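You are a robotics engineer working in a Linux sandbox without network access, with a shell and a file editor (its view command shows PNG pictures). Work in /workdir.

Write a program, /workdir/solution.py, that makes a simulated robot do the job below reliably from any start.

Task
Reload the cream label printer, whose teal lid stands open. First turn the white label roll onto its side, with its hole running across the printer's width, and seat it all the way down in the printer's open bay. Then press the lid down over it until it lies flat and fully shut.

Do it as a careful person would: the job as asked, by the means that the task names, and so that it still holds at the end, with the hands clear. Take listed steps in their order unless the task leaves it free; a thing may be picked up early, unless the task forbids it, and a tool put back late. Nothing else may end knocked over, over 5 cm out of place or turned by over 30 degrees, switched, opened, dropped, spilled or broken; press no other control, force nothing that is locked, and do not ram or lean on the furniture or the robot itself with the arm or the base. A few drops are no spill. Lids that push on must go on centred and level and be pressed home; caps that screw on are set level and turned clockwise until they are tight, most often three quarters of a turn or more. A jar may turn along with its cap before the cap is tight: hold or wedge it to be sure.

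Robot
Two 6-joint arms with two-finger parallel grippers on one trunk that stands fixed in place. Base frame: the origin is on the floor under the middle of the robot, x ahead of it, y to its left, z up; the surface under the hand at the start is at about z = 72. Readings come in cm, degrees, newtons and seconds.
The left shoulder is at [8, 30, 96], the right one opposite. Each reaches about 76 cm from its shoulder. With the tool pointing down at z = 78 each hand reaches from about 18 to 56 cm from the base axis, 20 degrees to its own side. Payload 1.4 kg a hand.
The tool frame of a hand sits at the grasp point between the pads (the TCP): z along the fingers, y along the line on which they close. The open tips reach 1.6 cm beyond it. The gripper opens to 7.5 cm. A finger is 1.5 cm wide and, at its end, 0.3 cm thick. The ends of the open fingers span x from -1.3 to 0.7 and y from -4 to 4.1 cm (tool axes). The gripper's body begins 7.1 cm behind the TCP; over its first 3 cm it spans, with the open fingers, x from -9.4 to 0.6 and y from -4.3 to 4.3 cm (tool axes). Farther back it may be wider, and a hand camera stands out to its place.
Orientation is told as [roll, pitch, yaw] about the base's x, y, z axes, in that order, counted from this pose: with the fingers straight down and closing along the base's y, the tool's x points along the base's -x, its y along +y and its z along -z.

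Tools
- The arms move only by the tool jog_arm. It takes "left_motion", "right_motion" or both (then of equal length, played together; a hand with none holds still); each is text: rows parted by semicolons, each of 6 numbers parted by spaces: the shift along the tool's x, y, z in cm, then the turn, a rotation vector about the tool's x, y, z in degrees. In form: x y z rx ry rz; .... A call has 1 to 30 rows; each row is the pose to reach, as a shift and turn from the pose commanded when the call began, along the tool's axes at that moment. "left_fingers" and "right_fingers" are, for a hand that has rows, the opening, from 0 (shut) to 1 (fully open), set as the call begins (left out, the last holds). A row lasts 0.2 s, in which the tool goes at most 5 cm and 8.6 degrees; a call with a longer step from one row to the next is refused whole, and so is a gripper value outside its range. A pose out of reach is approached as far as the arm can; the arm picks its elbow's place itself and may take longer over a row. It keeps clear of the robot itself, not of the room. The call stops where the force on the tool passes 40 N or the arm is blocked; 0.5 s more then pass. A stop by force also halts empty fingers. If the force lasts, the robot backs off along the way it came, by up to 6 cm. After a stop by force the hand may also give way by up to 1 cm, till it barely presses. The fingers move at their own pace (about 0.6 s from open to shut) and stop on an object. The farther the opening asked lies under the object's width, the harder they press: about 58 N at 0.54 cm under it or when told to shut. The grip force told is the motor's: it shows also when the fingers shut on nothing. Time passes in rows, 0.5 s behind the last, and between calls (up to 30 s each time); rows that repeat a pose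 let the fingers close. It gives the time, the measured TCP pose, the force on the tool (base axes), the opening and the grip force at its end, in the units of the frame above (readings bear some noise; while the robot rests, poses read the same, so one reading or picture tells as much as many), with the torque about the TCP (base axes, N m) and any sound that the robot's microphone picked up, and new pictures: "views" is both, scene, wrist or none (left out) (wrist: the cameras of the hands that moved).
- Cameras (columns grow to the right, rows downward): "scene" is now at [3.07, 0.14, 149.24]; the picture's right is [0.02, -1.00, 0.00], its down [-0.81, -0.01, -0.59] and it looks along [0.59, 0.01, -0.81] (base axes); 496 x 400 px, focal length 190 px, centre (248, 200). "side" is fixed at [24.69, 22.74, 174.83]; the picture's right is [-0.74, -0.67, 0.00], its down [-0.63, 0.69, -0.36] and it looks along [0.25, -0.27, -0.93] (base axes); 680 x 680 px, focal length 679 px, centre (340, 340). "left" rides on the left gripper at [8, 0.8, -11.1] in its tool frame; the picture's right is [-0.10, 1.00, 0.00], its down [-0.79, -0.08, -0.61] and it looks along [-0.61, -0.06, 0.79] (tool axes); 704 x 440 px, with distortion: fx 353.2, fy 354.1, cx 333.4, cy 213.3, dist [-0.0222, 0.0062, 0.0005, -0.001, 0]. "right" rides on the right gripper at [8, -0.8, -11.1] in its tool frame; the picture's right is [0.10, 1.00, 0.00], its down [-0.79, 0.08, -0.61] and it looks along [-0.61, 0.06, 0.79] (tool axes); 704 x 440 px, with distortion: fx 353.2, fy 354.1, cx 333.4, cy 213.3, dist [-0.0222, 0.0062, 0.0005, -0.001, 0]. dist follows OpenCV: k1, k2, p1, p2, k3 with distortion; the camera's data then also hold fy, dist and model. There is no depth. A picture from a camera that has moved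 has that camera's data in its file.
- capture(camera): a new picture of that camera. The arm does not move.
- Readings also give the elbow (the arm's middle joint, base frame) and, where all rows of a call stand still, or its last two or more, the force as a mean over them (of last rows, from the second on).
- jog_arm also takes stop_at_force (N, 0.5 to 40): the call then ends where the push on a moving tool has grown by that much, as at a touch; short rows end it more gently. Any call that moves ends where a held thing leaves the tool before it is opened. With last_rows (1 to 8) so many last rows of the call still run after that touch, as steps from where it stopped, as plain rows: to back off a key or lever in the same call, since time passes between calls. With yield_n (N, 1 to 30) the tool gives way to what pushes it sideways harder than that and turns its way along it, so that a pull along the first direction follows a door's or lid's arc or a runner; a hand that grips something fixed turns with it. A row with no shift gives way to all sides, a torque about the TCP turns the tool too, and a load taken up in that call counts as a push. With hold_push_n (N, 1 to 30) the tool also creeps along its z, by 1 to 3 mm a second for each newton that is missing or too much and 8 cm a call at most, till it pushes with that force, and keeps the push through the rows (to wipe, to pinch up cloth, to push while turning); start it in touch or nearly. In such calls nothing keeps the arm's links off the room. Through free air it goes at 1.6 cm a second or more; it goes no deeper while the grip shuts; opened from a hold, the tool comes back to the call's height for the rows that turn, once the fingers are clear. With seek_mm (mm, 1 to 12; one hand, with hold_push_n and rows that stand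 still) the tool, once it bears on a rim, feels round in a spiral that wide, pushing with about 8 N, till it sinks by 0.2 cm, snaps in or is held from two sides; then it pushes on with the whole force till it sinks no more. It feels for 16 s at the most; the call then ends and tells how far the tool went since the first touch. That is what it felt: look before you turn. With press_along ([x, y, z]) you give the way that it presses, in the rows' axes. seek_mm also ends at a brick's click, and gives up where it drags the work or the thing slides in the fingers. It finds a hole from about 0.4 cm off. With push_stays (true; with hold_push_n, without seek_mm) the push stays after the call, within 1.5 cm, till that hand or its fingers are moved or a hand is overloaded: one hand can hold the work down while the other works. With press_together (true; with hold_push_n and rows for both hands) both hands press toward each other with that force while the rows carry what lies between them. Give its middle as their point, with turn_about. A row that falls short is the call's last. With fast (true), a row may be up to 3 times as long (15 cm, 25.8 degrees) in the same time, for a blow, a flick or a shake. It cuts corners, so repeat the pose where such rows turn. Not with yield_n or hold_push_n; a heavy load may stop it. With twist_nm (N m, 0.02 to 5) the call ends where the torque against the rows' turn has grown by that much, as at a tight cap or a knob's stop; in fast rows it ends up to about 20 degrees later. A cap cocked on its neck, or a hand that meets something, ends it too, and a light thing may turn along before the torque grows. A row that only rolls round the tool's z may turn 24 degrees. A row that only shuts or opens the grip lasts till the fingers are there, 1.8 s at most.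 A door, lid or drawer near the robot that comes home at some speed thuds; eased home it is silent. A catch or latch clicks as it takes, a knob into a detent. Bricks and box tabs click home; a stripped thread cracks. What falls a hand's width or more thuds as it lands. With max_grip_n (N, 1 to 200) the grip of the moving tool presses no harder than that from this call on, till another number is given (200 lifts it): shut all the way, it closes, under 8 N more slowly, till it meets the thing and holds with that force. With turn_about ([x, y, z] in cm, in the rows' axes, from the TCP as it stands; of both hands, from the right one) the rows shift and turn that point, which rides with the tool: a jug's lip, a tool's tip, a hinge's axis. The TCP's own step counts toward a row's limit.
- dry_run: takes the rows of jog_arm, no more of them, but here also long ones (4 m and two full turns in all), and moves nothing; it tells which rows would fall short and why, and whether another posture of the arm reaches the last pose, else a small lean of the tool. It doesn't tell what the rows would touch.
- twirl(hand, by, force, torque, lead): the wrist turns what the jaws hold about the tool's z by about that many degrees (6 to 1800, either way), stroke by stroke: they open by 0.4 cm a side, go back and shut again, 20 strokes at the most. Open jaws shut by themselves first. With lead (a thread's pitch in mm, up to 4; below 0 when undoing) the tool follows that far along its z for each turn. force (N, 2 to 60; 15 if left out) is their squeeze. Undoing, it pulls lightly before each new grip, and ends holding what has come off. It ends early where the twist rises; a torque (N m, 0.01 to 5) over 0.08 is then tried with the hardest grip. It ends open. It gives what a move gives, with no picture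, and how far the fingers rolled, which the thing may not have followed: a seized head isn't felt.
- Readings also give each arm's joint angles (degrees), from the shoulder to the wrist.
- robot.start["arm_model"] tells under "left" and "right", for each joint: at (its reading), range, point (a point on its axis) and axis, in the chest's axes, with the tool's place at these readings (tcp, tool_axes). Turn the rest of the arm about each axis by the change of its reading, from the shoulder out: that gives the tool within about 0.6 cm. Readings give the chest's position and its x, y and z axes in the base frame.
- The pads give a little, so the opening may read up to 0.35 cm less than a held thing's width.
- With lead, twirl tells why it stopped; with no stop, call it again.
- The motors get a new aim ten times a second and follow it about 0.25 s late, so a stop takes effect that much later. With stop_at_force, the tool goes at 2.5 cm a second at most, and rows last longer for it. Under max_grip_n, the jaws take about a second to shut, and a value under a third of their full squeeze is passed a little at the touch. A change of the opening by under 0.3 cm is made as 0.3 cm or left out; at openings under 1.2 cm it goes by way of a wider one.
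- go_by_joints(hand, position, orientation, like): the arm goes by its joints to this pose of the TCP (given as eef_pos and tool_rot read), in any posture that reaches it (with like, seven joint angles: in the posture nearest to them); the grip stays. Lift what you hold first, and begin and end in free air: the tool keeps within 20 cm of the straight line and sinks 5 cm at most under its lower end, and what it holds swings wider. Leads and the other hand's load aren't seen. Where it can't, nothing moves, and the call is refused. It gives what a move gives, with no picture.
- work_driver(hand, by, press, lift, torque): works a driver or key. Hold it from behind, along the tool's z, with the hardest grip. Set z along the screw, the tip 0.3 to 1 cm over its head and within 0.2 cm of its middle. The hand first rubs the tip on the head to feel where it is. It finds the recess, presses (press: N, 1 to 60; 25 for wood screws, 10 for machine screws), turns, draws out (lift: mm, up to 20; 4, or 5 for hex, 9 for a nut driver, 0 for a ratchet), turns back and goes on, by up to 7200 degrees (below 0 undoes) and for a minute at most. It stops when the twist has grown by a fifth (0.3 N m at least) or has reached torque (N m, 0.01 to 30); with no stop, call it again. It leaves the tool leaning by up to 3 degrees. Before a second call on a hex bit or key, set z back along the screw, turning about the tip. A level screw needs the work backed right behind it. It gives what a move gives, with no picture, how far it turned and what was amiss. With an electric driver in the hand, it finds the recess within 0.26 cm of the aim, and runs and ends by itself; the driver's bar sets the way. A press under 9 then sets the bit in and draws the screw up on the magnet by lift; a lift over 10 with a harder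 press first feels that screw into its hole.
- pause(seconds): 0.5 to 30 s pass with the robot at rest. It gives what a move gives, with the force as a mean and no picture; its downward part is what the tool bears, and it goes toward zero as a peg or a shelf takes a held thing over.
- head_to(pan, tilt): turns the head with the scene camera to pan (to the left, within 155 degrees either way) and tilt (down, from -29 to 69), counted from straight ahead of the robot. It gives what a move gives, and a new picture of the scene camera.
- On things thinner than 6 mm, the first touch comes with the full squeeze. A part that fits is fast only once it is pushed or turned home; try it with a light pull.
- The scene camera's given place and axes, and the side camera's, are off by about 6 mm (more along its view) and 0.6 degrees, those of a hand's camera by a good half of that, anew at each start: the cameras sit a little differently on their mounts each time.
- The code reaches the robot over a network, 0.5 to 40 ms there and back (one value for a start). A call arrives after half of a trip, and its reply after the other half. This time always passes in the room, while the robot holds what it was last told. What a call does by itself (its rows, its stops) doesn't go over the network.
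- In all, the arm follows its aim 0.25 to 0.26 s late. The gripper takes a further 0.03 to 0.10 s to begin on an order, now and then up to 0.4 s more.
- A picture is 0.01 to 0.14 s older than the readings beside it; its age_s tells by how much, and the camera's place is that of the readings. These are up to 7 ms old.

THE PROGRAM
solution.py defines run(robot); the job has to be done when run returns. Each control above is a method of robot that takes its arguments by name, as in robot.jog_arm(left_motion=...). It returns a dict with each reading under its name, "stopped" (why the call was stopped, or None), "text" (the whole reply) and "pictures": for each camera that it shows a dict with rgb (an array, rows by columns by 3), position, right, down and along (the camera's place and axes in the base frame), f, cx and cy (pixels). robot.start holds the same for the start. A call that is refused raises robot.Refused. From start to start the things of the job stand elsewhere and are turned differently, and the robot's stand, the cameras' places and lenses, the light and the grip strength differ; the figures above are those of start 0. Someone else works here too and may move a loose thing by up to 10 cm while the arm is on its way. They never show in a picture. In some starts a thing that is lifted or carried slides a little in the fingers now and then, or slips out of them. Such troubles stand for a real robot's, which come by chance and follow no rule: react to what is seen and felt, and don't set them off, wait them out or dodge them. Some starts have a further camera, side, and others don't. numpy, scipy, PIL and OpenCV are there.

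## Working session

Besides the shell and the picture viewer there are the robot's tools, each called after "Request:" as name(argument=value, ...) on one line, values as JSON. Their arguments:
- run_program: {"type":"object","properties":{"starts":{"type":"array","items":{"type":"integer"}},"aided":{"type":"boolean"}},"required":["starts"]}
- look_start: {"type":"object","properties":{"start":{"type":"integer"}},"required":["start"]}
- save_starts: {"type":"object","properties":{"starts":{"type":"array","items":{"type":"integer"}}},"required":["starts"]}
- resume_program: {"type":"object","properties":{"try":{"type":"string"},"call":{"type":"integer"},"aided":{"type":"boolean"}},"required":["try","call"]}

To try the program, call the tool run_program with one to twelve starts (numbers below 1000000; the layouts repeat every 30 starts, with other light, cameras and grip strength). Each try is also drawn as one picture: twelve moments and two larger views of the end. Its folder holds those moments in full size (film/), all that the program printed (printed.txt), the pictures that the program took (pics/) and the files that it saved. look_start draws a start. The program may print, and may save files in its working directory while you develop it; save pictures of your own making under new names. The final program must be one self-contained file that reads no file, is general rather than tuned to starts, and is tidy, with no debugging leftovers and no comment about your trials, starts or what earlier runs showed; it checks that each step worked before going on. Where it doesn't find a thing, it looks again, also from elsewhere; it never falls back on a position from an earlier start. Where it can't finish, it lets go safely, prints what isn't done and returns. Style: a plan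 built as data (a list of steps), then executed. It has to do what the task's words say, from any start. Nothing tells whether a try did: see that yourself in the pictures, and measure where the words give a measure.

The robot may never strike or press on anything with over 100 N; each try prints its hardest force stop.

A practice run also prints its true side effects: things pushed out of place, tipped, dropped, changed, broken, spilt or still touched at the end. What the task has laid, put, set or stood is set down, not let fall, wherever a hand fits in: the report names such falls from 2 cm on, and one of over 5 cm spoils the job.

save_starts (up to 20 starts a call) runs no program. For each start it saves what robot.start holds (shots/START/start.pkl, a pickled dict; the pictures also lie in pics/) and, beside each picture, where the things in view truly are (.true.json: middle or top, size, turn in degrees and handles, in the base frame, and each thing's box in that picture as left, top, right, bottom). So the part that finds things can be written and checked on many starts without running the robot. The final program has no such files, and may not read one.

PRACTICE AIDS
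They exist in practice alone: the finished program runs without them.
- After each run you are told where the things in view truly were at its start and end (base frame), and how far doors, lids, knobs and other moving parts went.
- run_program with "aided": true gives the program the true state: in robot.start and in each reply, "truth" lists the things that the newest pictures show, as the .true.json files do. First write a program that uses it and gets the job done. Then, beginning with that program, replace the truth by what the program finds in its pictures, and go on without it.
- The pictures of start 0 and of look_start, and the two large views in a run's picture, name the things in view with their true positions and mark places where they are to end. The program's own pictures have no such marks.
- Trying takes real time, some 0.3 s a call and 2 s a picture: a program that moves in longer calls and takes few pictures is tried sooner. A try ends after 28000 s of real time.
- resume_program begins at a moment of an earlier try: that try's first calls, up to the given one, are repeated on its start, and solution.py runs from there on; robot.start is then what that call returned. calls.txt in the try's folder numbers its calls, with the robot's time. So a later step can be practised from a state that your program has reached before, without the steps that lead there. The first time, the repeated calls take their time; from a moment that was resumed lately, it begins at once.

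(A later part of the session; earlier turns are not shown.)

Request:
run_program(starts=[4001,4032,4063,4094,4125,4156,4187,4218,4249,4280])

```text
start 4001: the program ran to its end; ended at 147 s after 128 calls; force stops 0; side effects: none; picture: runs/030_start4001/film.png
truly, at the start (base frame, cm): label roll middle [29.9, -12.9, 75.6], turned 122.0 degrees; roll bay top [46.5, 12.0, 73.2], turned -90.0 degrees; printer lid middle [57.5, 12.0, 87.9], turned to 100.0 degrees (shut 0.0, open 100.0); scrubbing brush middle [50.7, 28.0, 76.2], turned 0.0 degrees; label printer cord middle [54.2, 25.6, 76.9]; sponge middle [49.0, 38.0, 73.6]; pulp punnet middle [55.0, -27.0, 75.2], turned -92.0 degrees; label printer middle [41.0, 12.0, 76.2], turned -90.0 degrees; sweet potato middle [55.0, -41.1, 74.2], turned 6.0 degrees; print button middle [34.8, 7.8, 81.4], slid to -0.0 (shut 0.0, open 0.3); sweet potato middle [55.0, -47.6, 74.3], turned 2.0 degrees; spray bottle middle [65.0, 39.0, 85.5], turned -90.0 degrees; lot card middle [30.0, -50.0, 72.0], turned -90.0 degrees; red cull tub middle [54.5, -8.0, 78.0], turned -90.0 degrees; label printer plug middle [65.0, 26.0, 74.1], turned -90.0 degrees; stamp drawer middle [31.8, -32.0, 59.3], slid to 0.0 (shut 0.0, open 38.0)
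truly, at the end (base frame, cm): label roll middle [46.7, 12.0, 77.2], turned 0.0 degrees; roll bay top [46.5, 12.0, 73.2], turned -90.0 degrees; printer lid middle [46.5, 12.0, 82.6], turned to -0.0 degrees (shut 0.0, open 100.0); sponge middle [49.0, 38.0, 73.6]; lot card middle [30.0, -50.0, 72.0], turned -90.0 degrees; scrubbing brush middle [50.7, 28.0, 76.2], turned 0.0 degrees; label printer cord middle [54.2, 25.6, 76.9]; sweet potato middle [55.0, -41.1, 74.2], turned 6.0 degrees; sweet potato middle [55.0, -47.6, 74.3], turned 2.0 degrees; pulp punnet middle [55.0, -27.0, 75.2], turned -92.0 degrees; label printer middle [41.0, 12.0, 76.2], turned -90.0 degrees; print button middle [34.8, 7.8, 81.4], slid to -0.0 (shut 0.0, open 0.3); spray bottle trigger middle [65.0, 42.7, 94.5], turned to -0.0 degrees (shut 0.0, open 20.0); sweet potato middle [55.0, -53.9, 74.3], turned -2.0 degrees; spray bottle middle [65.0, 39.0, 85.5], turned -90.0 degrees; stamp drawer middle [31.8, -32.0, 59.3], slid to 0.0 (shut 0.0, open 38.0)
truly, parts that move: printer lid turns from 0 (shut) to 100 (open) degrees: 100 at the start, -0 to 100 on the way, -0 at the end; print button slides from 0 (shut) to 3 (open) mm: -0 at the start, -0 to -0 on the way, -0 at the end; stamp drawer slides from 0 (shut) to 380 (open) mm: 0 at the start, 0 to 0 on the way, 0 at the end; label drawer slides from 0 (shut) to 380 (open) mm: 0 at the start, 0 to 0 on the way, 0 at the end; count reset button slides from 0 (shut) to 3 (open) mm: -0 at the start, -0 to -0 on the way, -0 at the end; spray bottle trigger turns from 0 (shut) to 20 (open) degrees: -0 at the start, -0 to -0 on the way, -0 at the end
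The roll is seated and the lid is shut.

start 4032: the program ran to its end; ended at 143 s after 132 calls; force stops 0; side effects: none; picture: runs/030_start4032/film.png
truly, at the start (base frame, cm): label roll middle [34.1, -8.2, 75.6], turned 62.0 degrees; roll bay top [51.5, 12.0, 73.2], turned -90.0 degrees; printer lid middle [62.5, 12.0, 87.9], turned to 100.0 degrees (shut 0.0, open 100.0); scrubbing brush middle [55.7, 28.0, 76.2], turned 0.0 degrees; sponge middle [54.0, 38.0, 73.6]; label printer middle [46.0, 12.0, 76.2], turned -90.0 degrees; label printer cord middle [59.2, 25.6, 76.9]; print button middle [39.8, 7.8, 81.4], slid to -0.0 (shut 0.0, open 0.3); pulp punnet middle [60.0, -27.0, 75.2], turned -92.0 degrees; lot card middle [35.0, -50.0, 72.0], turned -90.0 degrees; sweet potato middle [60.0, -41.1, 74.2], turned 6.0 degrees; stamp drawer middle [36.8, -32.0, 59.3], slid to 0.0 (shut 0.0, open 38.0); sweet potato middle [60.0, -47.6, 74.3], turned 2.0 degrees; red cull tub middle [59.5, -8.0, 78.0], turned -90.0 degrees; spray bottle middle [70.0, 39.0, 85.5], turned -90.0 degrees; label drawer middle [36.8, 14.5, 59.3], slid to 0.0 (shut 0.0, open 38.0)
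truly, at the end (base frame, cm): label roll middle [51.4, 12.0, 77.2], turned 0.0 degrees; roll bay top [51.5, 12.0, 73.2], turned -90.0 degrees; printer lid middle [51.5, 12.0, 82.6], turned to -0.0 degrees (shut 0.0, open 100.0); lot card middle [35.0, -50.0, 72.0], turned -90.0 degrees; sponge middle [54.0, 38.0, 73.6]; scrubbing brush middle [55.7, 28.0, 76.2], turned 0.0 degrees; print button middle [39.8, 7.8, 81.4], slid to -0.0 (shut 0.0, open 0.3); label printer cord middle [59.2, 25.6, 76.9]; label printer middle [46.0, 12.0, 76.2], turned -90.0 degrees; sweet potato middle [60.0, -41.1, 74.2], turned 6.0 degrees; sweet potato middle [60.0, -47.6, 74.3], turned 2.0 degrees; pulp punnet middle [60.0, -27.0, 75.2], turned -92.0 degrees; stamp drawer middle [36.8, -32.0, 59.3], slid to 0.0 (shut 0.0, open 38.0); sweet potato middle [60.0, -53.9, 74.3], turned -2.0 degrees; spray bottle trigger middle [70.0, 42.7, 94.5], turned to -0.0 degrees (shut 0.0, open 20.0); spray bottle middle [70.0, 39.0, 85.5], turned -90.0 degrees
truly, parts that move: printer lid turns from 0 (shut) to 100 (open) degrees: 100 at the start, -0 to 100 on the way, -0 at the end; print button slides from 0 (shut) to 3 (open) mm: -0 at the start, -0 to -0 on the way, -0 at the end; stamp drawer slides from 0 (shut) to 380 (open) mm: 0 at the start, 0 to 0 on the way, 0 at the end; label drawer slides from 0 (shut) to 380 (open) mm: 0 at the start, 0 to 0 on the way, 0 at the end; spray bottle trigger turns from 0 (shut) to 20 (open) degrees: -0 at the start, -0 to -0 on the way, -0 at the end
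The roll is seated and the lid is shut.

start 4063: the program ran to its end; ended at 149 s after 132 calls; force stops 0; side effects: none; picture: runs/030_start4063/film.png
truly, at the start (base frame, cm): label roll middle [34.5, -10.1, 75.6], turned 64.0 degrees; roll bay top [51.5, 12.0, 73.2], turned -90.0 degrees; printer lid middle [62.5, 12.0, 87.9], turned to 100.0 degrees (shut 0.0, open 100.0); scrubbing brush middle [55.7, 28.0, 76.2], turned 0.0 degrees; sponge middle [54.0, 38.0, 73.6]; label printer middle [46.0, 12.0, 76.2], turned -90.0 degrees; label printer cord middle [59.2, 25.6, 76.9]; print button middle [39.8, 7.8, 81.4], slid to -0.0 (shut 0.0, open 0.3); pulp punnet middle [60.0, -27.0, 75.2], turned -92.0 degrees; lot card middle [35.0, -50.0, 72.0], turned -90.0 degrees; sweet potato middle [60.0, -41.1, 74.2], turned 6.0 degrees; sweet potato middle [60.0, -47.6, 74.3], turned 2.0 degrees; stamp drawer middle [36.8, -32.0, 59.3], slid to 0.0 (shut 0.0, open 38.0); red cull tub middle [59.5, -8.0, 78.0], turned -90.0 degrees; spray bottle middle [70.0, 39.0, 85.5], turned -90.0 degrees; label drawer middle [36.8, 14.5, 59.3], slid to 0.0 (shut 0.0, open 38.0)
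truly, at the end (base frame, cm): label roll middle [51.7, 12.0, 77.2], turned 0.0 degrees; roll bay top [51.5, 12.0, 73.2], turned -90.0 degrees; printer lid middle [51.5, 12.0, 82.6], turned to -0.0 degrees (shut 0.0, open 100.0); lot card middle [35.0, -50.0, 72.0], turned -90.0 degrees; sponge middle [54.0, 38.0, 73.6]; scrubbing brush middle [55.7, 28.0, 76.2], turned 0.0 degrees; print button middle [39.8, 7.8, 81.4], slid to -0.0 (shut 0.0, open 0.3); label printer cord middle [59.2, 25.6, 76.9]; sweet potato middle [60.0, -41.1, 74.2], turned 6.0 degrees; label printer middle [46.0, 12.0, 76.2], turned -90.0 degrees; pulp punnet middle [60.0, -27.0, 75.2], turned -92.0 degrees; sweet potato middle [60.0, -47.6, 74.3], turned 2.0 degrees; stamp drawer middle [36.8, -32.0, 59.3], slid to 0.0 (shut 0.0, open 38.0); sweet potato middle [60.0, -53.9, 74.3], turned -2.0 degrees; spray bottle trigger middle [70.0, 42.7, 94.5], turned to -0.0 degrees (shut 0.0, open 20.0); spray bottle middle [70.0, 39.0, 85.5], turned -90.0 degrees
truly, parts that move: printer lid turns from 0 (shut) to 100 (open) degrees: 100 at the start, -0 to 100 on the way, -0 at the end; print button slides from 0 (shut) to 3 (open) mm: -0 at the start, -0 to -0 on the way, -0 at the end; stamp drawer slides from 0 (shut) to 380 (open) mm: 0 at the start, 0 to 0 on the way, 0 at the end; label drawer slides from 0 (shut) to 380 (open) mm: 0 at the start, 0 to 0 on the way, 0 at the end; spray bottle trigger turns from 0 (shut) to 20 (open) degrees: -0 at the start, -0 to -0 on the way, -0 at the end
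The roll is seated and the lid is shut.

start 4094: the program ran to its end; ended at 142 s after 132 calls; force stops 0; side effects: none; picture: runs/030_start4094/film.png
truly, at the start (base frame, cm): label roll middle [30.1, -21.6, 75.6], turned -145.0 degrees; roll bay top [51.5, 12.0, 73.2], turned -90.0 degrees; printer lid middle [62.5, 12.0, 87.9], turned to 100.0 degrees (shut 0.0, open 100.0); scrubbing brush middle [55.7, 28.0, 76.2], turned 0.0 degrees; sponge middle [54.0, 38.0, 73.6]; label printer middle [46.0, 12.0, 76.2], turned -90.0 degrees; label printer cord middle [59.2, 25.6, 76.9]; print button middle [39.8, 7.8, 81.4], slid to -0.0 (shut 0.0, open 0.3); pulp punnet middle [60.0, -27.0, 75.2], turned -92.0 degrees; lot card middle [35.0, -50.0, 72.0], turned -90.0 degrees; sweet potato middle [60.0, -41.1, 74.2], turned 6.0 degrees; stamp drawer middle [36.8, -32.0, 59.3], slid to 0.0 (shut 0.0, open 38.0); sweet potato middle [60.0, -47.6, 74.3], turned 2.0 degrees; red cull tub middle [59.5, -8.0, 78.0], turned -90.0 degrees; spray bottle middle [70.0, 39.0, 85.5], turned -90.0 degrees; label drawer middle [36.8, 14.5, 59.3], slid to 0.0 (shut 0.0, open 38.0)
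truly, at the end (base frame, cm): label roll middle [51.7, 12.0, 77.2], turned 180.0 degrees; roll bay top [51.5, 12.0, 73.2], turned -90.0 degrees; printer lid middle [51.5, 12.0, 82.6], turned to -0.0 degrees (shut 0.0, open 100.0); lot card middle [35.0, -50.0, 72.0], turned -90.0 degrees; sponge middle [54.0, 38.0, 73.6]; scrubbing brush middle [55.7, 28.0, 76.2], turned 0.0 degrees; print button middle [39.8, 7.8, 81.4], slid to -0.0 (shut 0.0, open 0.3); label printer cord middle [59.2, 25.6, 76.9]; label printer middle [46.0, 12.0, 76.2], turned -90.0 degrees; sweet potato middle [60.0, -41.1, 74.2], turned 6.0 degrees; sweet potato middle [60.0, -47.6, 74.3], turned 2.0 degrees; pulp punnet middle [60.0, -27.0, 75.2], turned -92.0 degrees; stamp drawer middle [36.8, -32.0, 59.3], slid to 0.0 (shut 0.0, open 38.0); sweet potato middle [60.0, -53.9, 74.3], turned -2.0 degrees; spray bottle trigger middle [70.0, 42.7, 94.5], turned to -0.0 degrees (shut 0.0, open 20.0); spray bottle middle [70.0, 39.0, 85.5], turned -90.0 degrees
truly, parts that move: printer lid turns from 0 (shut) to 100 (open) degrees: 100 at the start, -0 to 100 on the way, -0 at the end; print button slides from 0 (shut) to 3 (open) mm: -0 at the start, -0 to -0 on the way, -0 at the end; stamp drawer slides from 0 (shut) to 380 (open) mm: 0 at the start, 0 to 0 on the way, 0 at the end; label drawer slides from 0 (shut) to 380 (open) mm: 0 at the start, 0 to 0 on the way, 0 at the end; spray bottle trigger turns from 0 (shut) to 20 (open) degrees: -0 at the start, -0 to -0 on the way, -0 at the end
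The roll is seated and the lid is shut.

start 4125: the program ran to its end; ended at 146 s after 128 calls; force stops 0; side effects: none; picture: runs/030_start4125/film.png
truly, at the start (base frame, cm): label roll middle [32.6, -4.9, 75.6], turned -9.0 degrees; roll bay top [56.5, 12.0, 73.2], turned -90.0 degrees; printer lid middle [67.5, 12.0, 87.9], turned to 100.0 degrees (shut 0.0, open 100.0); print button middle [44.8, 7.8, 81.4], slid to -0.0 (shut 0.0, open 0.3); scrubbing brush middle [60.7, 28.0, 76.2], turned 0.0 degrees; label printer middle [51.0, 12.0, 76.2], turned -90.0 degrees; sponge middle [59.0, 38.0, 73.6]; lot card middle [40.0, -50.0, 72.0], turned -90.0 degrees; label printer cord middle [64.2, 25.6, 76.9]; pulp punnet middle [65.0, -27.0, 75.2], turned -92.0 degrees; stamp drawer middle [41.8, -32.0, 59.3], slid to 0.0 (shut 0.0, open 38.0); sweet potato middle [65.0, -41.1, 74.2], turned 6.0 degrees; sweet potato middle [65.0, -47.6, 74.3], turned 2.0 degrees; label drawer middle [41.8, 14.5, 59.3], slid to 0.0 (shut 0.0, open 38.0); red cull tub middle [64.5, -8.0, 78.0], turned -90.0 degrees; spray bottle middle [75.0, 39.0, 85.5], turned -90.0 degrees
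truly, at the end (base frame, cm): label roll middle [56.6, 12.0, 77.2], turned 0.0 degrees; roll bay top [56.5, 12.0, 73.2], turned -90.0 degrees; printer lid middle [56.5, 12.0, 82.6], turned to -0.0 degrees (shut 0.0, open 100.0); lot card middle [40.0, -50.0, 72.0], turned -90.0 degrees; sponge middle [59.0, 38.0, 73.6]; print button middle [44.8, 7.8, 81.4], slid to -0.0 (shut 0.0, open 0.3); scrubbing brush middle [60.7, 28.0, 76.2], turned 0.0 degrees; label printer middle [51.0, 12.0, 76.2], turned -90.0 degrees; stamp drawer middle [41.8, -32.0, 59.3], slid to 0.0 (shut 0.0, open 38.0); label printer cord middle [64.2, 25.6, 76.9]; sweet potato middle [65.0, -41.1, 74.2], turned 6.0 degrees; sweet potato middle [65.0, -47.6, 74.3], turned 2.0 degrees; pulp punnet middle [65.0, -27.0, 75.2], turned -92.0 degrees; sweet potato middle [65.0, -53.9, 74.3], turned -2.0 degrees; label drawer middle [41.8, 14.5, 59.3], slid to 0.0 (shut 0.0, open 38.0); spray bottle trigger middle [75.0, 42.7, 94.5], turned to -0.0 degrees (shut 0.0, open 20.0)
truly, parts that move: printer lid turns from 0 (shut) to 100 (open) degrees: 100 at the start, -0 to 100 on the way, -0 at the end; print button slides from 0 (shut) to 3 (open) mm: -0 at the start, -0 to -0 on the way, -0 at the end; stamp drawer slides from 0 (shut) to 380 (open) mm: 0 at the start, 0 to 0 on the way, 0 at the end; label drawer slides from 0 (shut) to 380 (open) mm: 0 at the start, 0 to 0 on the way, 0 at the end; spray bottle trigger turns from 0 (shut) to 20 (open) degrees: -0 at the start, -0 to -0 on the way, -0 at the end
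The roll is seated and the lid is shut.

start 4156: the program ran to its end; ended at 145 s after 134 calls; force stops 0; side effects: none; picture: runs/030_start4156/film.png
truly, at the start (base frame, cm): label roll middle [32.1, -22.5, 75.6], turned 33.0 degrees; roll bay top [46.5, 7.0, 73.2], turned -90.0 degrees; printer lid middle [57.5, 7.0, 87.9], turned to 100.0 degrees (shut 0.0, open 100.0); sponge middle [49.0, 33.0, 73.6]; scrubbing brush middle [50.7, 23.0, 76.2], turned 0.0 degrees; pulp punnet middle [55.0, -32.0, 75.2], turned -92.0 degrees; label printer cord middle [54.2, 20.6, 76.9]; red cull tub middle [54.5, -13.0, 78.0], turned -90.0 degrees; sweet potato middle [55.0, -46.1, 74.2], turned 6.0 degrees; spray bottle middle [65.0, 34.0, 85.5], turned -90.0 degrees; spray bottle trigger middle [65.0, 37.7, 94.5], turned to -0.0 degrees (shut 0.0, open 20.0); label printer middle [41.0, 7.0, 76.2], turned -90.0 degrees; print button middle [34.8, 2.8, 81.4], slid to -0.0 (shut 0.0, open 0.3); sweet potato middle [55.0, -52.6, 74.3], turned 2.0 degrees; label printer plug middle [65.0, 21.0, 74.1], turned -90.0 degrees; lot card middle [30.0, -55.0, 72.0], turned -90.0 degrees
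truly, at the end (base frame, cm): label roll middle [47.0, 7.0, 77.2], turned 0.0 degrees; roll bay top [46.5, 7.0, 73.2], turned -90.0 degrees; printer lid middle [46.5, 7.0, 82.6], turned to -0.0 degrees (shut 0.0, open 100.0); sponge middle [49.0, 33.0, 73.6]; scrubbing brush middle [50.7, 23.0, 76.2], turned 0.0 degrees; lot card middle [30.0, -55.0, 72.0], turned -90.0 degrees; pulp punnet middle [55.0, -32.0, 75.2], turned -92.0 degrees; sweet potato middle [55.0, -46.1, 74.2], turned 6.0 degrees; label printer cord middle [54.2, 20.6, 76.9]; spray bottle trigger middle [65.0, 37.7, 94.5], turned to -0.0 degrees (shut 0.0, open 20.0); sweet potato middle [55.0, -52.6, 74.3], turned 2.0 degrees; spray bottle middle [65.0, 34.0, 85.5], turned -90.0 degrees; label printer middle [41.0, 7.0, 76.2], turned -90.0 degrees; print button middle [34.8, 2.8, 81.4], slid to -0.0 (shut 0.0, open 0.3); red cull tub middle [54.5, -13.0, 78.0], turned -90.0 degrees; sweet potato middle [55.0, -58.9, 74.3], turned -2.0 degrees
truly, parts that move: printer lid turns from 0 (shut) to 100 (open) degrees: 100 at the start, -0 to 100 on the way, -0 at the end; spray bottle trigger turns from 0 (shut) to 20 (open) degrees: -0 at the start, -0 to -0 on the way, -0 at the end; print button slides from 0 (shut) to 3 (open) mm: -0 at the start, -0 to -0 on the way, -0 at the end; start button slides from 0 (shut) to 3 (open) mm: -0 at the start, -0 to -0 on the way, -0 at the end; jog button slides from 0 (shut) to 3 (open) mm: -0 at the start, -0 to -0 on the way, -0 at the end; count reset button slides from 0 (shut) to 3 (open) mm: -0 at the start, -0 to -0 on the way, -0 at the end; stop button slides from 0 (shut) to 3 (open) mm: -0 at the start, -0 to -0 on the way, -0 at the end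; inspection light switch turns from 0 (shut) to 90 (open) degrees: 0 at the start, 0 to 0 on the way, 0 at the end
The roll is seated and the lid is shut.

start 4187: the program ran to its end; ended at 145 s after 127 calls; force stops 0; side effects: none; picture: runs/030_start4187/film.png
truly, at the start (base frame, cm): label roll middle [33.4, -11.0, 75.6], turned -150.0 degrees; roll bay top [46.5, 7.0, 73.2], turned -90.0 degrees; printer lid middle [57.5, 7.0, 87.9], turned to 100.0 degrees (shut 0.0, open 100.0); sponge middle [49.0, 33.0, 73.6]; scrubbing brush middle [50.7, 23.0, 76.2], turned 0.0 degrees; label printer cord middle [54.2, 20.6, 76.9]; pulp punnet middle [55.0, -32.0, 75.2], turned -92.0 degrees; red cull tub middle [54.5, -13.0, 78.0], turned -90.0 degrees; label printer middle [41.0, 7.0, 76.2], turned -90.0 degrees; sweet potato middle [55.0, -46.1, 74.2], turned 6.0 degrees; spray bottle middle [65.0, 34.0, 85.5], turned -90.0 degrees; print button middle [34.8, 2.8, 81.4], slid to -0.0 (shut 0.0, open 0.3); label printer plug middle [65.0, 21.0, 74.1], turned -90.0 degrees; sweet potato middle [55.0, -52.6, 74.3], turned 2.0 degrees; lot card middle [30.0, -55.0, 72.0], turned -90.0 degrees; sweet potato middle [55.0, -58.9, 74.3], turned -2.0 degrees
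truly, at the end (base frame, cm): label roll middle [46.7, 7.1, 77.2], turned -180.0 degrees; roll bay top [46.5, 7.0, 73.2], turned -90.0 degrees; printer lid middle [46.5, 7.0, 82.6], turned to -0.0 degrees (shut 0.0, open 100.0); sponge middle [49.0, 33.0, 73.6]; scrubbing brush middle [50.7, 23.0, 76.2], turned 0.0 degrees; lot card middle [30.0, -55.0, 72.0], turned -90.0 degrees; pulp punnet middle [55.0, -32.0, 75.2], turned -92.0 degrees; sweet potato middle [55.0, -46.1, 74.2], turned 6.0 degrees; label printer cord middle [54.2, 20.6, 76.9]; spray bottle trigger middle [65.0, 37.7, 94.5], turned to -0.0 degrees (shut 0.0, open 20.0); sweet potato middle [55.0, -52.6, 74.3], turned 2.0 degrees; spray bottle middle [65.0, 34.0, 85.5], turned -90.0 degrees; label printer middle [41.0, 7.0, 76.2], turned -90.0 degrees; red cull tub middle [54.5, -13.0, 78.0], turned -90.0 degrees; print button middle [34.8, 2.8, 81.4], slid to -0.0 (shut 0.0, open 0.3); sweet potato middle [55.0, -58.9, 74.3], turned -2.0 degrees
truly, parts that move: printer lid turns from 0 (shut) to 100 (open) degrees: 100 at the start, -0 to 100 on the way, -0 at the end; print button slides from 0 (shut) to 3 (open) mm: -0 at the start, -0 to -0 on the way, -0 at the end; stop button slides from 0 (shut) to 3 (open) mm: -0 at the start, -0 to -0 on the way, -0 at the end; start button slides from 0 (shut) to 3 (open) mm: -0 at the start, -0 to -0 on the way, -0 at the end; jog button slides from 0 (shut) to 3 (open) mm: -0 at the start, -0 to -0 on the way, -0 at the end; count reset button slides from 0 (shut) to 3 (open) mm: -0 at the start, -0 to -0 on the way, -0 at the end; inspection light switch turns from 0 (shut) to 90 (open) degrees: 0 at the start, 0 to 0 on the way, 0 at the end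; spray bottle trigger turns from 0 (shut) to 20 (open) degrees: -0 at the start, -0 to -0 on the way, -0 at the end
The roll is seated and the lid is shut.

start 4218: the program ran to its end; ended at 151 s after 137 calls; force stops 0; side effects: none; picture: runs/030_start4218/film.png
truly, at the start (base frame, cm): label roll middle [26.7, -7.6, 75.6], turned 160.0 degrees; roll bay top [46.5, 7.0, 73.2], turned -90.0 degrees; printer lid middle [57.5, 7.0, 87.9], turned to 100.0 degrees (shut 0.0, open 100.0); sponge middle [49.0, 33.0, 73.6]; scrubbing brush middle [50.7, 23.0, 76.2], turned 0.0 degrees; label printer cord middle [54.2, 20.6, 76.9]; pulp punnet middle [55.0, -32.0, 75.2], turned -92.0 degrees; red cull tub middle [54.5, -13.0, 78.0], turned -90.0 degrees; sweet potato middle [55.0, -46.1, 74.2], turned 6.0 degrees; label printer middle [41.0, 7.0, 76.2], turned -90.0 degrees; spray bottle middle [65.0, 34.0, 85.5], turned -90.0 degrees; spray bottle trigger middle [65.0, 37.7, 94.5], turned to -0.0 degrees (shut 0.0, open 20.0); print button middle [34.8, 2.8, 81.4], slid to -0.0 (shut 0.0, open 0.3); sweet potato middle [55.0, -52.6, 74.3], turned 2.0 degrees; label printer plug middle [65.0, 21.0, 74.1], turned -90.0 degrees; lot card middle [30.0, -55.0, 72.0], turned -90.0 degrees
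truly, at the end (base frame, cm): label roll middle [46.1, 6.8, 77.2], turned 179.0 degrees; roll bay top [46.5, 7.0, 73.2], turned -90.0 degrees; printer lid middle [46.5, 7.0, 82.6], turned to -0.0 degrees (shut 0.0, open 100.0); sponge middle [49.0, 33.0, 73.6]; scrubbing brush middle [50.7, 23.0, 76.2], turned 0.0 degrees; pulp punnet middle [55.0, -32.0, 75.2], turned -92.0 degrees; lot card middle [30.0, -55.0, 72.0], turned -90.0 degrees; sweet potato middle [55.0, -46.1, 74.2], turned 6.0 degrees; label printer cord middle [54.2, 20.6, 76.9]; spray bottle trigger middle [65.0, 37.7, 94.5], turned to -0.0 degrees (shut 0.0, open 20.0); sweet potato middle [55.0, -52.6, 74.3], turned 2.0 degrees; spray bottle middle [65.0, 34.0, 85.5], turned -90.0 degrees; label printer middle [41.0, 7.0, 76.2], turned -90.0 degrees; red cull tub middle [54.5, -13.0, 78.0], turned -90.0 degrees; print button middle [34.8, 2.8, 81.4], slid to -0.0 (shut 0.0, open 0.3); sweet potato middle [55.0, -58.9, 74.3], turned -2.0 degrees
truly, parts that move: printer lid turns from 0 (shut) to 100 (open) degrees: 100 at the start, -0 to 100 on the way, -0 at the end; spray bottle trigger turns from 0 (shut) to 20 (open) degrees: -0 at the start, -0 to -0 on the way, -0 at the end; print button slides from 0 (shut) to 3 (open) mm: -0 at the start, -0 to -0 on the way, -0 at the end; label drawer slides from 0 (shut) to 380 (open) mm: 0 at the start, 0 to 0 on the way, 0 at the end; start button slides from 0 (shut) to 3 (open) mm: -0 at the start, -0 to -0 on the way, -0 at the end; jog button slides from 0 (shut) to 3 (open) mm: -0 at the start, -0 to -0 on the way, -0 at the end; count reset button slides from 0 (shut) to 3 (open) mm: -0 at the start, -0 to -0 on the way, -0 at the end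; stop button slides from 0 (shut) to 3 (open) mm: -0 at the start, -0 to -0 on the way, -0 at the end
The roll is seated and the lid is shut.

start 4249: the program ran to its end; ended at 139 s after 126 calls; force stops 0; side effects: none; picture: runs/030_start4249/film.png
truly, at the start (base frame, cm): label roll middle [30.0, -3.3, 75.6], turned -151.0 degrees; roll bay top [56.5, 17.0, 73.2], turned -90.0 degrees; printer lid middle [67.5, 17.0, 87.9], turned to 100.0 degrees (shut 0.0, open 100.0); print button middle [44.8, 12.8, 81.4], slid to -0.0 (shut 0.0, open 0.3); label printer middle [51.0, 17.0, 76.2], turned -90.0 degrees; lot card middle [40.0, -45.0, 72.0], turned -90.0 degrees; scrubbing brush middle [60.7, 33.0, 76.2], turned 0.0 degrees; label printer cord middle [64.2, 30.6, 76.9]; sponge middle [59.0, 43.0, 73.6]; sweet potato middle [65.0, -36.1, 74.2], turned 6.0 degrees; stamp drawer middle [41.8, -27.0, 59.3], slid to 0.0 (shut 0.0, open 38.0); pulp punnet middle [65.0, -22.0, 75.2], turned -92.0 degrees; label drawer middle [41.8, 19.5, 59.3], slid to 0.0 (shut 0.0, open 38.0); sweet potato middle [65.0, -48.9, 74.3], turned -2.0 degrees; label printer plug middle [75.0, 31.0, 74.1], turned -90.0 degrees; red cull tub middle [64.5, -3.0, 78.0], turned -90.0 degrees
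truly, at the end (base frame, cm): label roll middle [56.3, 17.0, 77.2], turned -180.0 degrees; roll bay top [56.3, 17.1, 73.2], turned -90.0 degrees; printer lid middle [56.2, 17.1, 82.6], turned to -0.0 degrees (shut 0.0, open 100.0); lot card middle [40.0, -45.0, 72.0], turned -90.0 degrees; print button middle [44.6, 12.8, 81.4], slid to -0.0 (shut 0.0, open 0.3); label printer middle [50.8, 17.0, 76.2], turned -90.0 degrees; scrubbing brush middle [60.7, 33.0, 76.2], turned 0.0 degrees; sponge middle [59.0, 43.0, 73.6]; label printer cord middle [64.1, 30.6, 76.9]; stamp drawer middle [41.8, -27.0, 59.3], slid to 0.0 (shut 0.0, open 38.0); sweet potato middle [65.0, -36.1, 74.2], turned 6.0 degrees; sweet potato middle [65.0, -42.6, 74.3], turned 2.0 degrees; sweet potato middle [65.0, -48.9, 74.3], turned -2.0 degrees; label drawer middle [41.8, 19.5, 59.3], slid to 0.0 (shut 0.0, open 38.0); pulp punnet middle [65.0, -22.0, 75.2], turned -92.0 degrees; spray bottle trigger middle [75.0, 47.7, 94.5], turned to -0.0 degrees (shut 0.0, open 20.0)
truly, parts that move: printer lid turns from 0 (shut) to 100 (open) degrees: 100 at the start, -0 to 100 on the way, -0 at the end; print button slides from 0 (shut) to 3 (open) mm: -0 at the start, -0 to -0 on the way, -0 at the end; stamp drawer slides from 0 (shut) to 380 (open) mm: 0 at the start, 0 to 0 on the way, 0 at the end; label drawer slides from 0 (shut) to 380 (open) mm: 0 at the start, 0 to 0 on the way, 0 at the end; spray bottle trigger turns from 0 (shut) to 20 (open) degrees: -0 at the start, -0 to -0 on the way, -0 at the end
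The roll is seated and the lid is shut.

start 4280: the program ran to its end; ended at 147 s after 132 calls; force stops 0; side effects: none; picture: runs/030_start4280/film.png
truly, at the start (base frame, cm): label roll middle [35.7, -3.3, 75.6], turned -21.0 degrees; roll bay top [51.5, 12.0, 73.2], turned -90.0 degrees; printer lid middle [62.5, 12.0, 87.9], turned to 100.0 degrees (shut 0.0, open 100.0); scrubbing brush middle [55.7, 28.0, 76.2], turned 0.0 degrees; sponge middle [54.0, 38.0, 73.6]; label printer middle [46.0, 12.0, 76.2], turned -90.0 degrees; label printer cord middle [59.2, 25.6, 76.9]; print button middle [39.8, 7.8, 81.4], slid to -0.0 (shut 0.0, open 0.3); pulp punnet middle [60.0, -27.0, 75.2], turned -92.0 degrees; lot card middle [35.0, -50.0, 72.0], turned -90.0 degrees; sweet potato middle [60.0, -41.1, 74.2], turned 6.0 degrees; stamp drawer middle [36.8, -32.0, 59.3], slid to 0.0 (shut 0.0, open 38.0); sweet potato middle [60.0, -47.6, 74.3], turned 2.0 degrees; spray bottle middle [70.0, 39.0, 85.5], turned -90.0 degrees; red cull tub middle [59.5, -8.0, 78.0], turned -90.0 degrees; spray bottle trigger middle [70.0, 42.7, 94.5], turned to -0.0 degrees (shut 0.0, open 20.0)
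truly, at the end (base frame, cm): label roll middle [51.6, 12.1, 77.2], turned 0.0 degrees; roll bay top [51.5, 12.0, 73.2], turned -90.0 degrees; printer lid middle [51.5, 12.0, 82.6], turned to -0.0 degrees (shut 0.0, open 100.0); lot card middle [35.0, -50.0, 72.0], turned -90.0 degrees; sponge middle [54.0, 38.0, 73.6]; scrubbing brush middle [55.7, 28.0, 76.2], turned 0.0 degrees; print button middle [39.8, 7.8, 81.4], slid to -0.0 (shut 0.0, open 0.3); label printer cord middle [59.2, 25.6, 76.9]; sweet potato middle [60.0, -41.1, 74.2], turned 6.0 degrees; label printer middle [46.0, 12.0, 76.2], turned -90.0 degrees; sweet potato middle [60.0, -47.6, 74.3], turned 2.0 degrees; pulp punnet middle [60.0, -27.0, 75.2], turned -92.0 degrees; stamp drawer middle [36.8, -32.0, 59.3], slid to 0.0 (shut 0.0, open 38.0); sweet potato middle [60.0, -53.9, 74.3], turned -2.0 degrees; spray bottle trigger middle [70.0, 42.7, 94.5], turned to -0.0 degrees (shut 0.0, open 20.0); spray bottle middle [70.0, 39.0, 85.5], turned -90.0 degrees
truly, parts that move: printer lid turns from 0 (shut) to 100 (open) degrees: 100 at the start, -0 to 100 on the way, -0 at the end; print button slides from 0 (shut) to 3 (open) mm: -0 at the start, -0 to -0 on the way, -0 at the end; stamp drawer slides from 0 (shut) to 380 (open) mm: 0 at the start, 0 to 0 on the way, 0 at the end; spray bottle trigger turns from 0 (shut) to 20 (open) degrees: -0 at the start, -0 to -0 on the way, -0 at the end; label drawer slides from 0 (shut) to 380 (open) mm: 0 at the start, 0 to 0 on the way, 0 at the end
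The roll is seated and the lid is shut.
```

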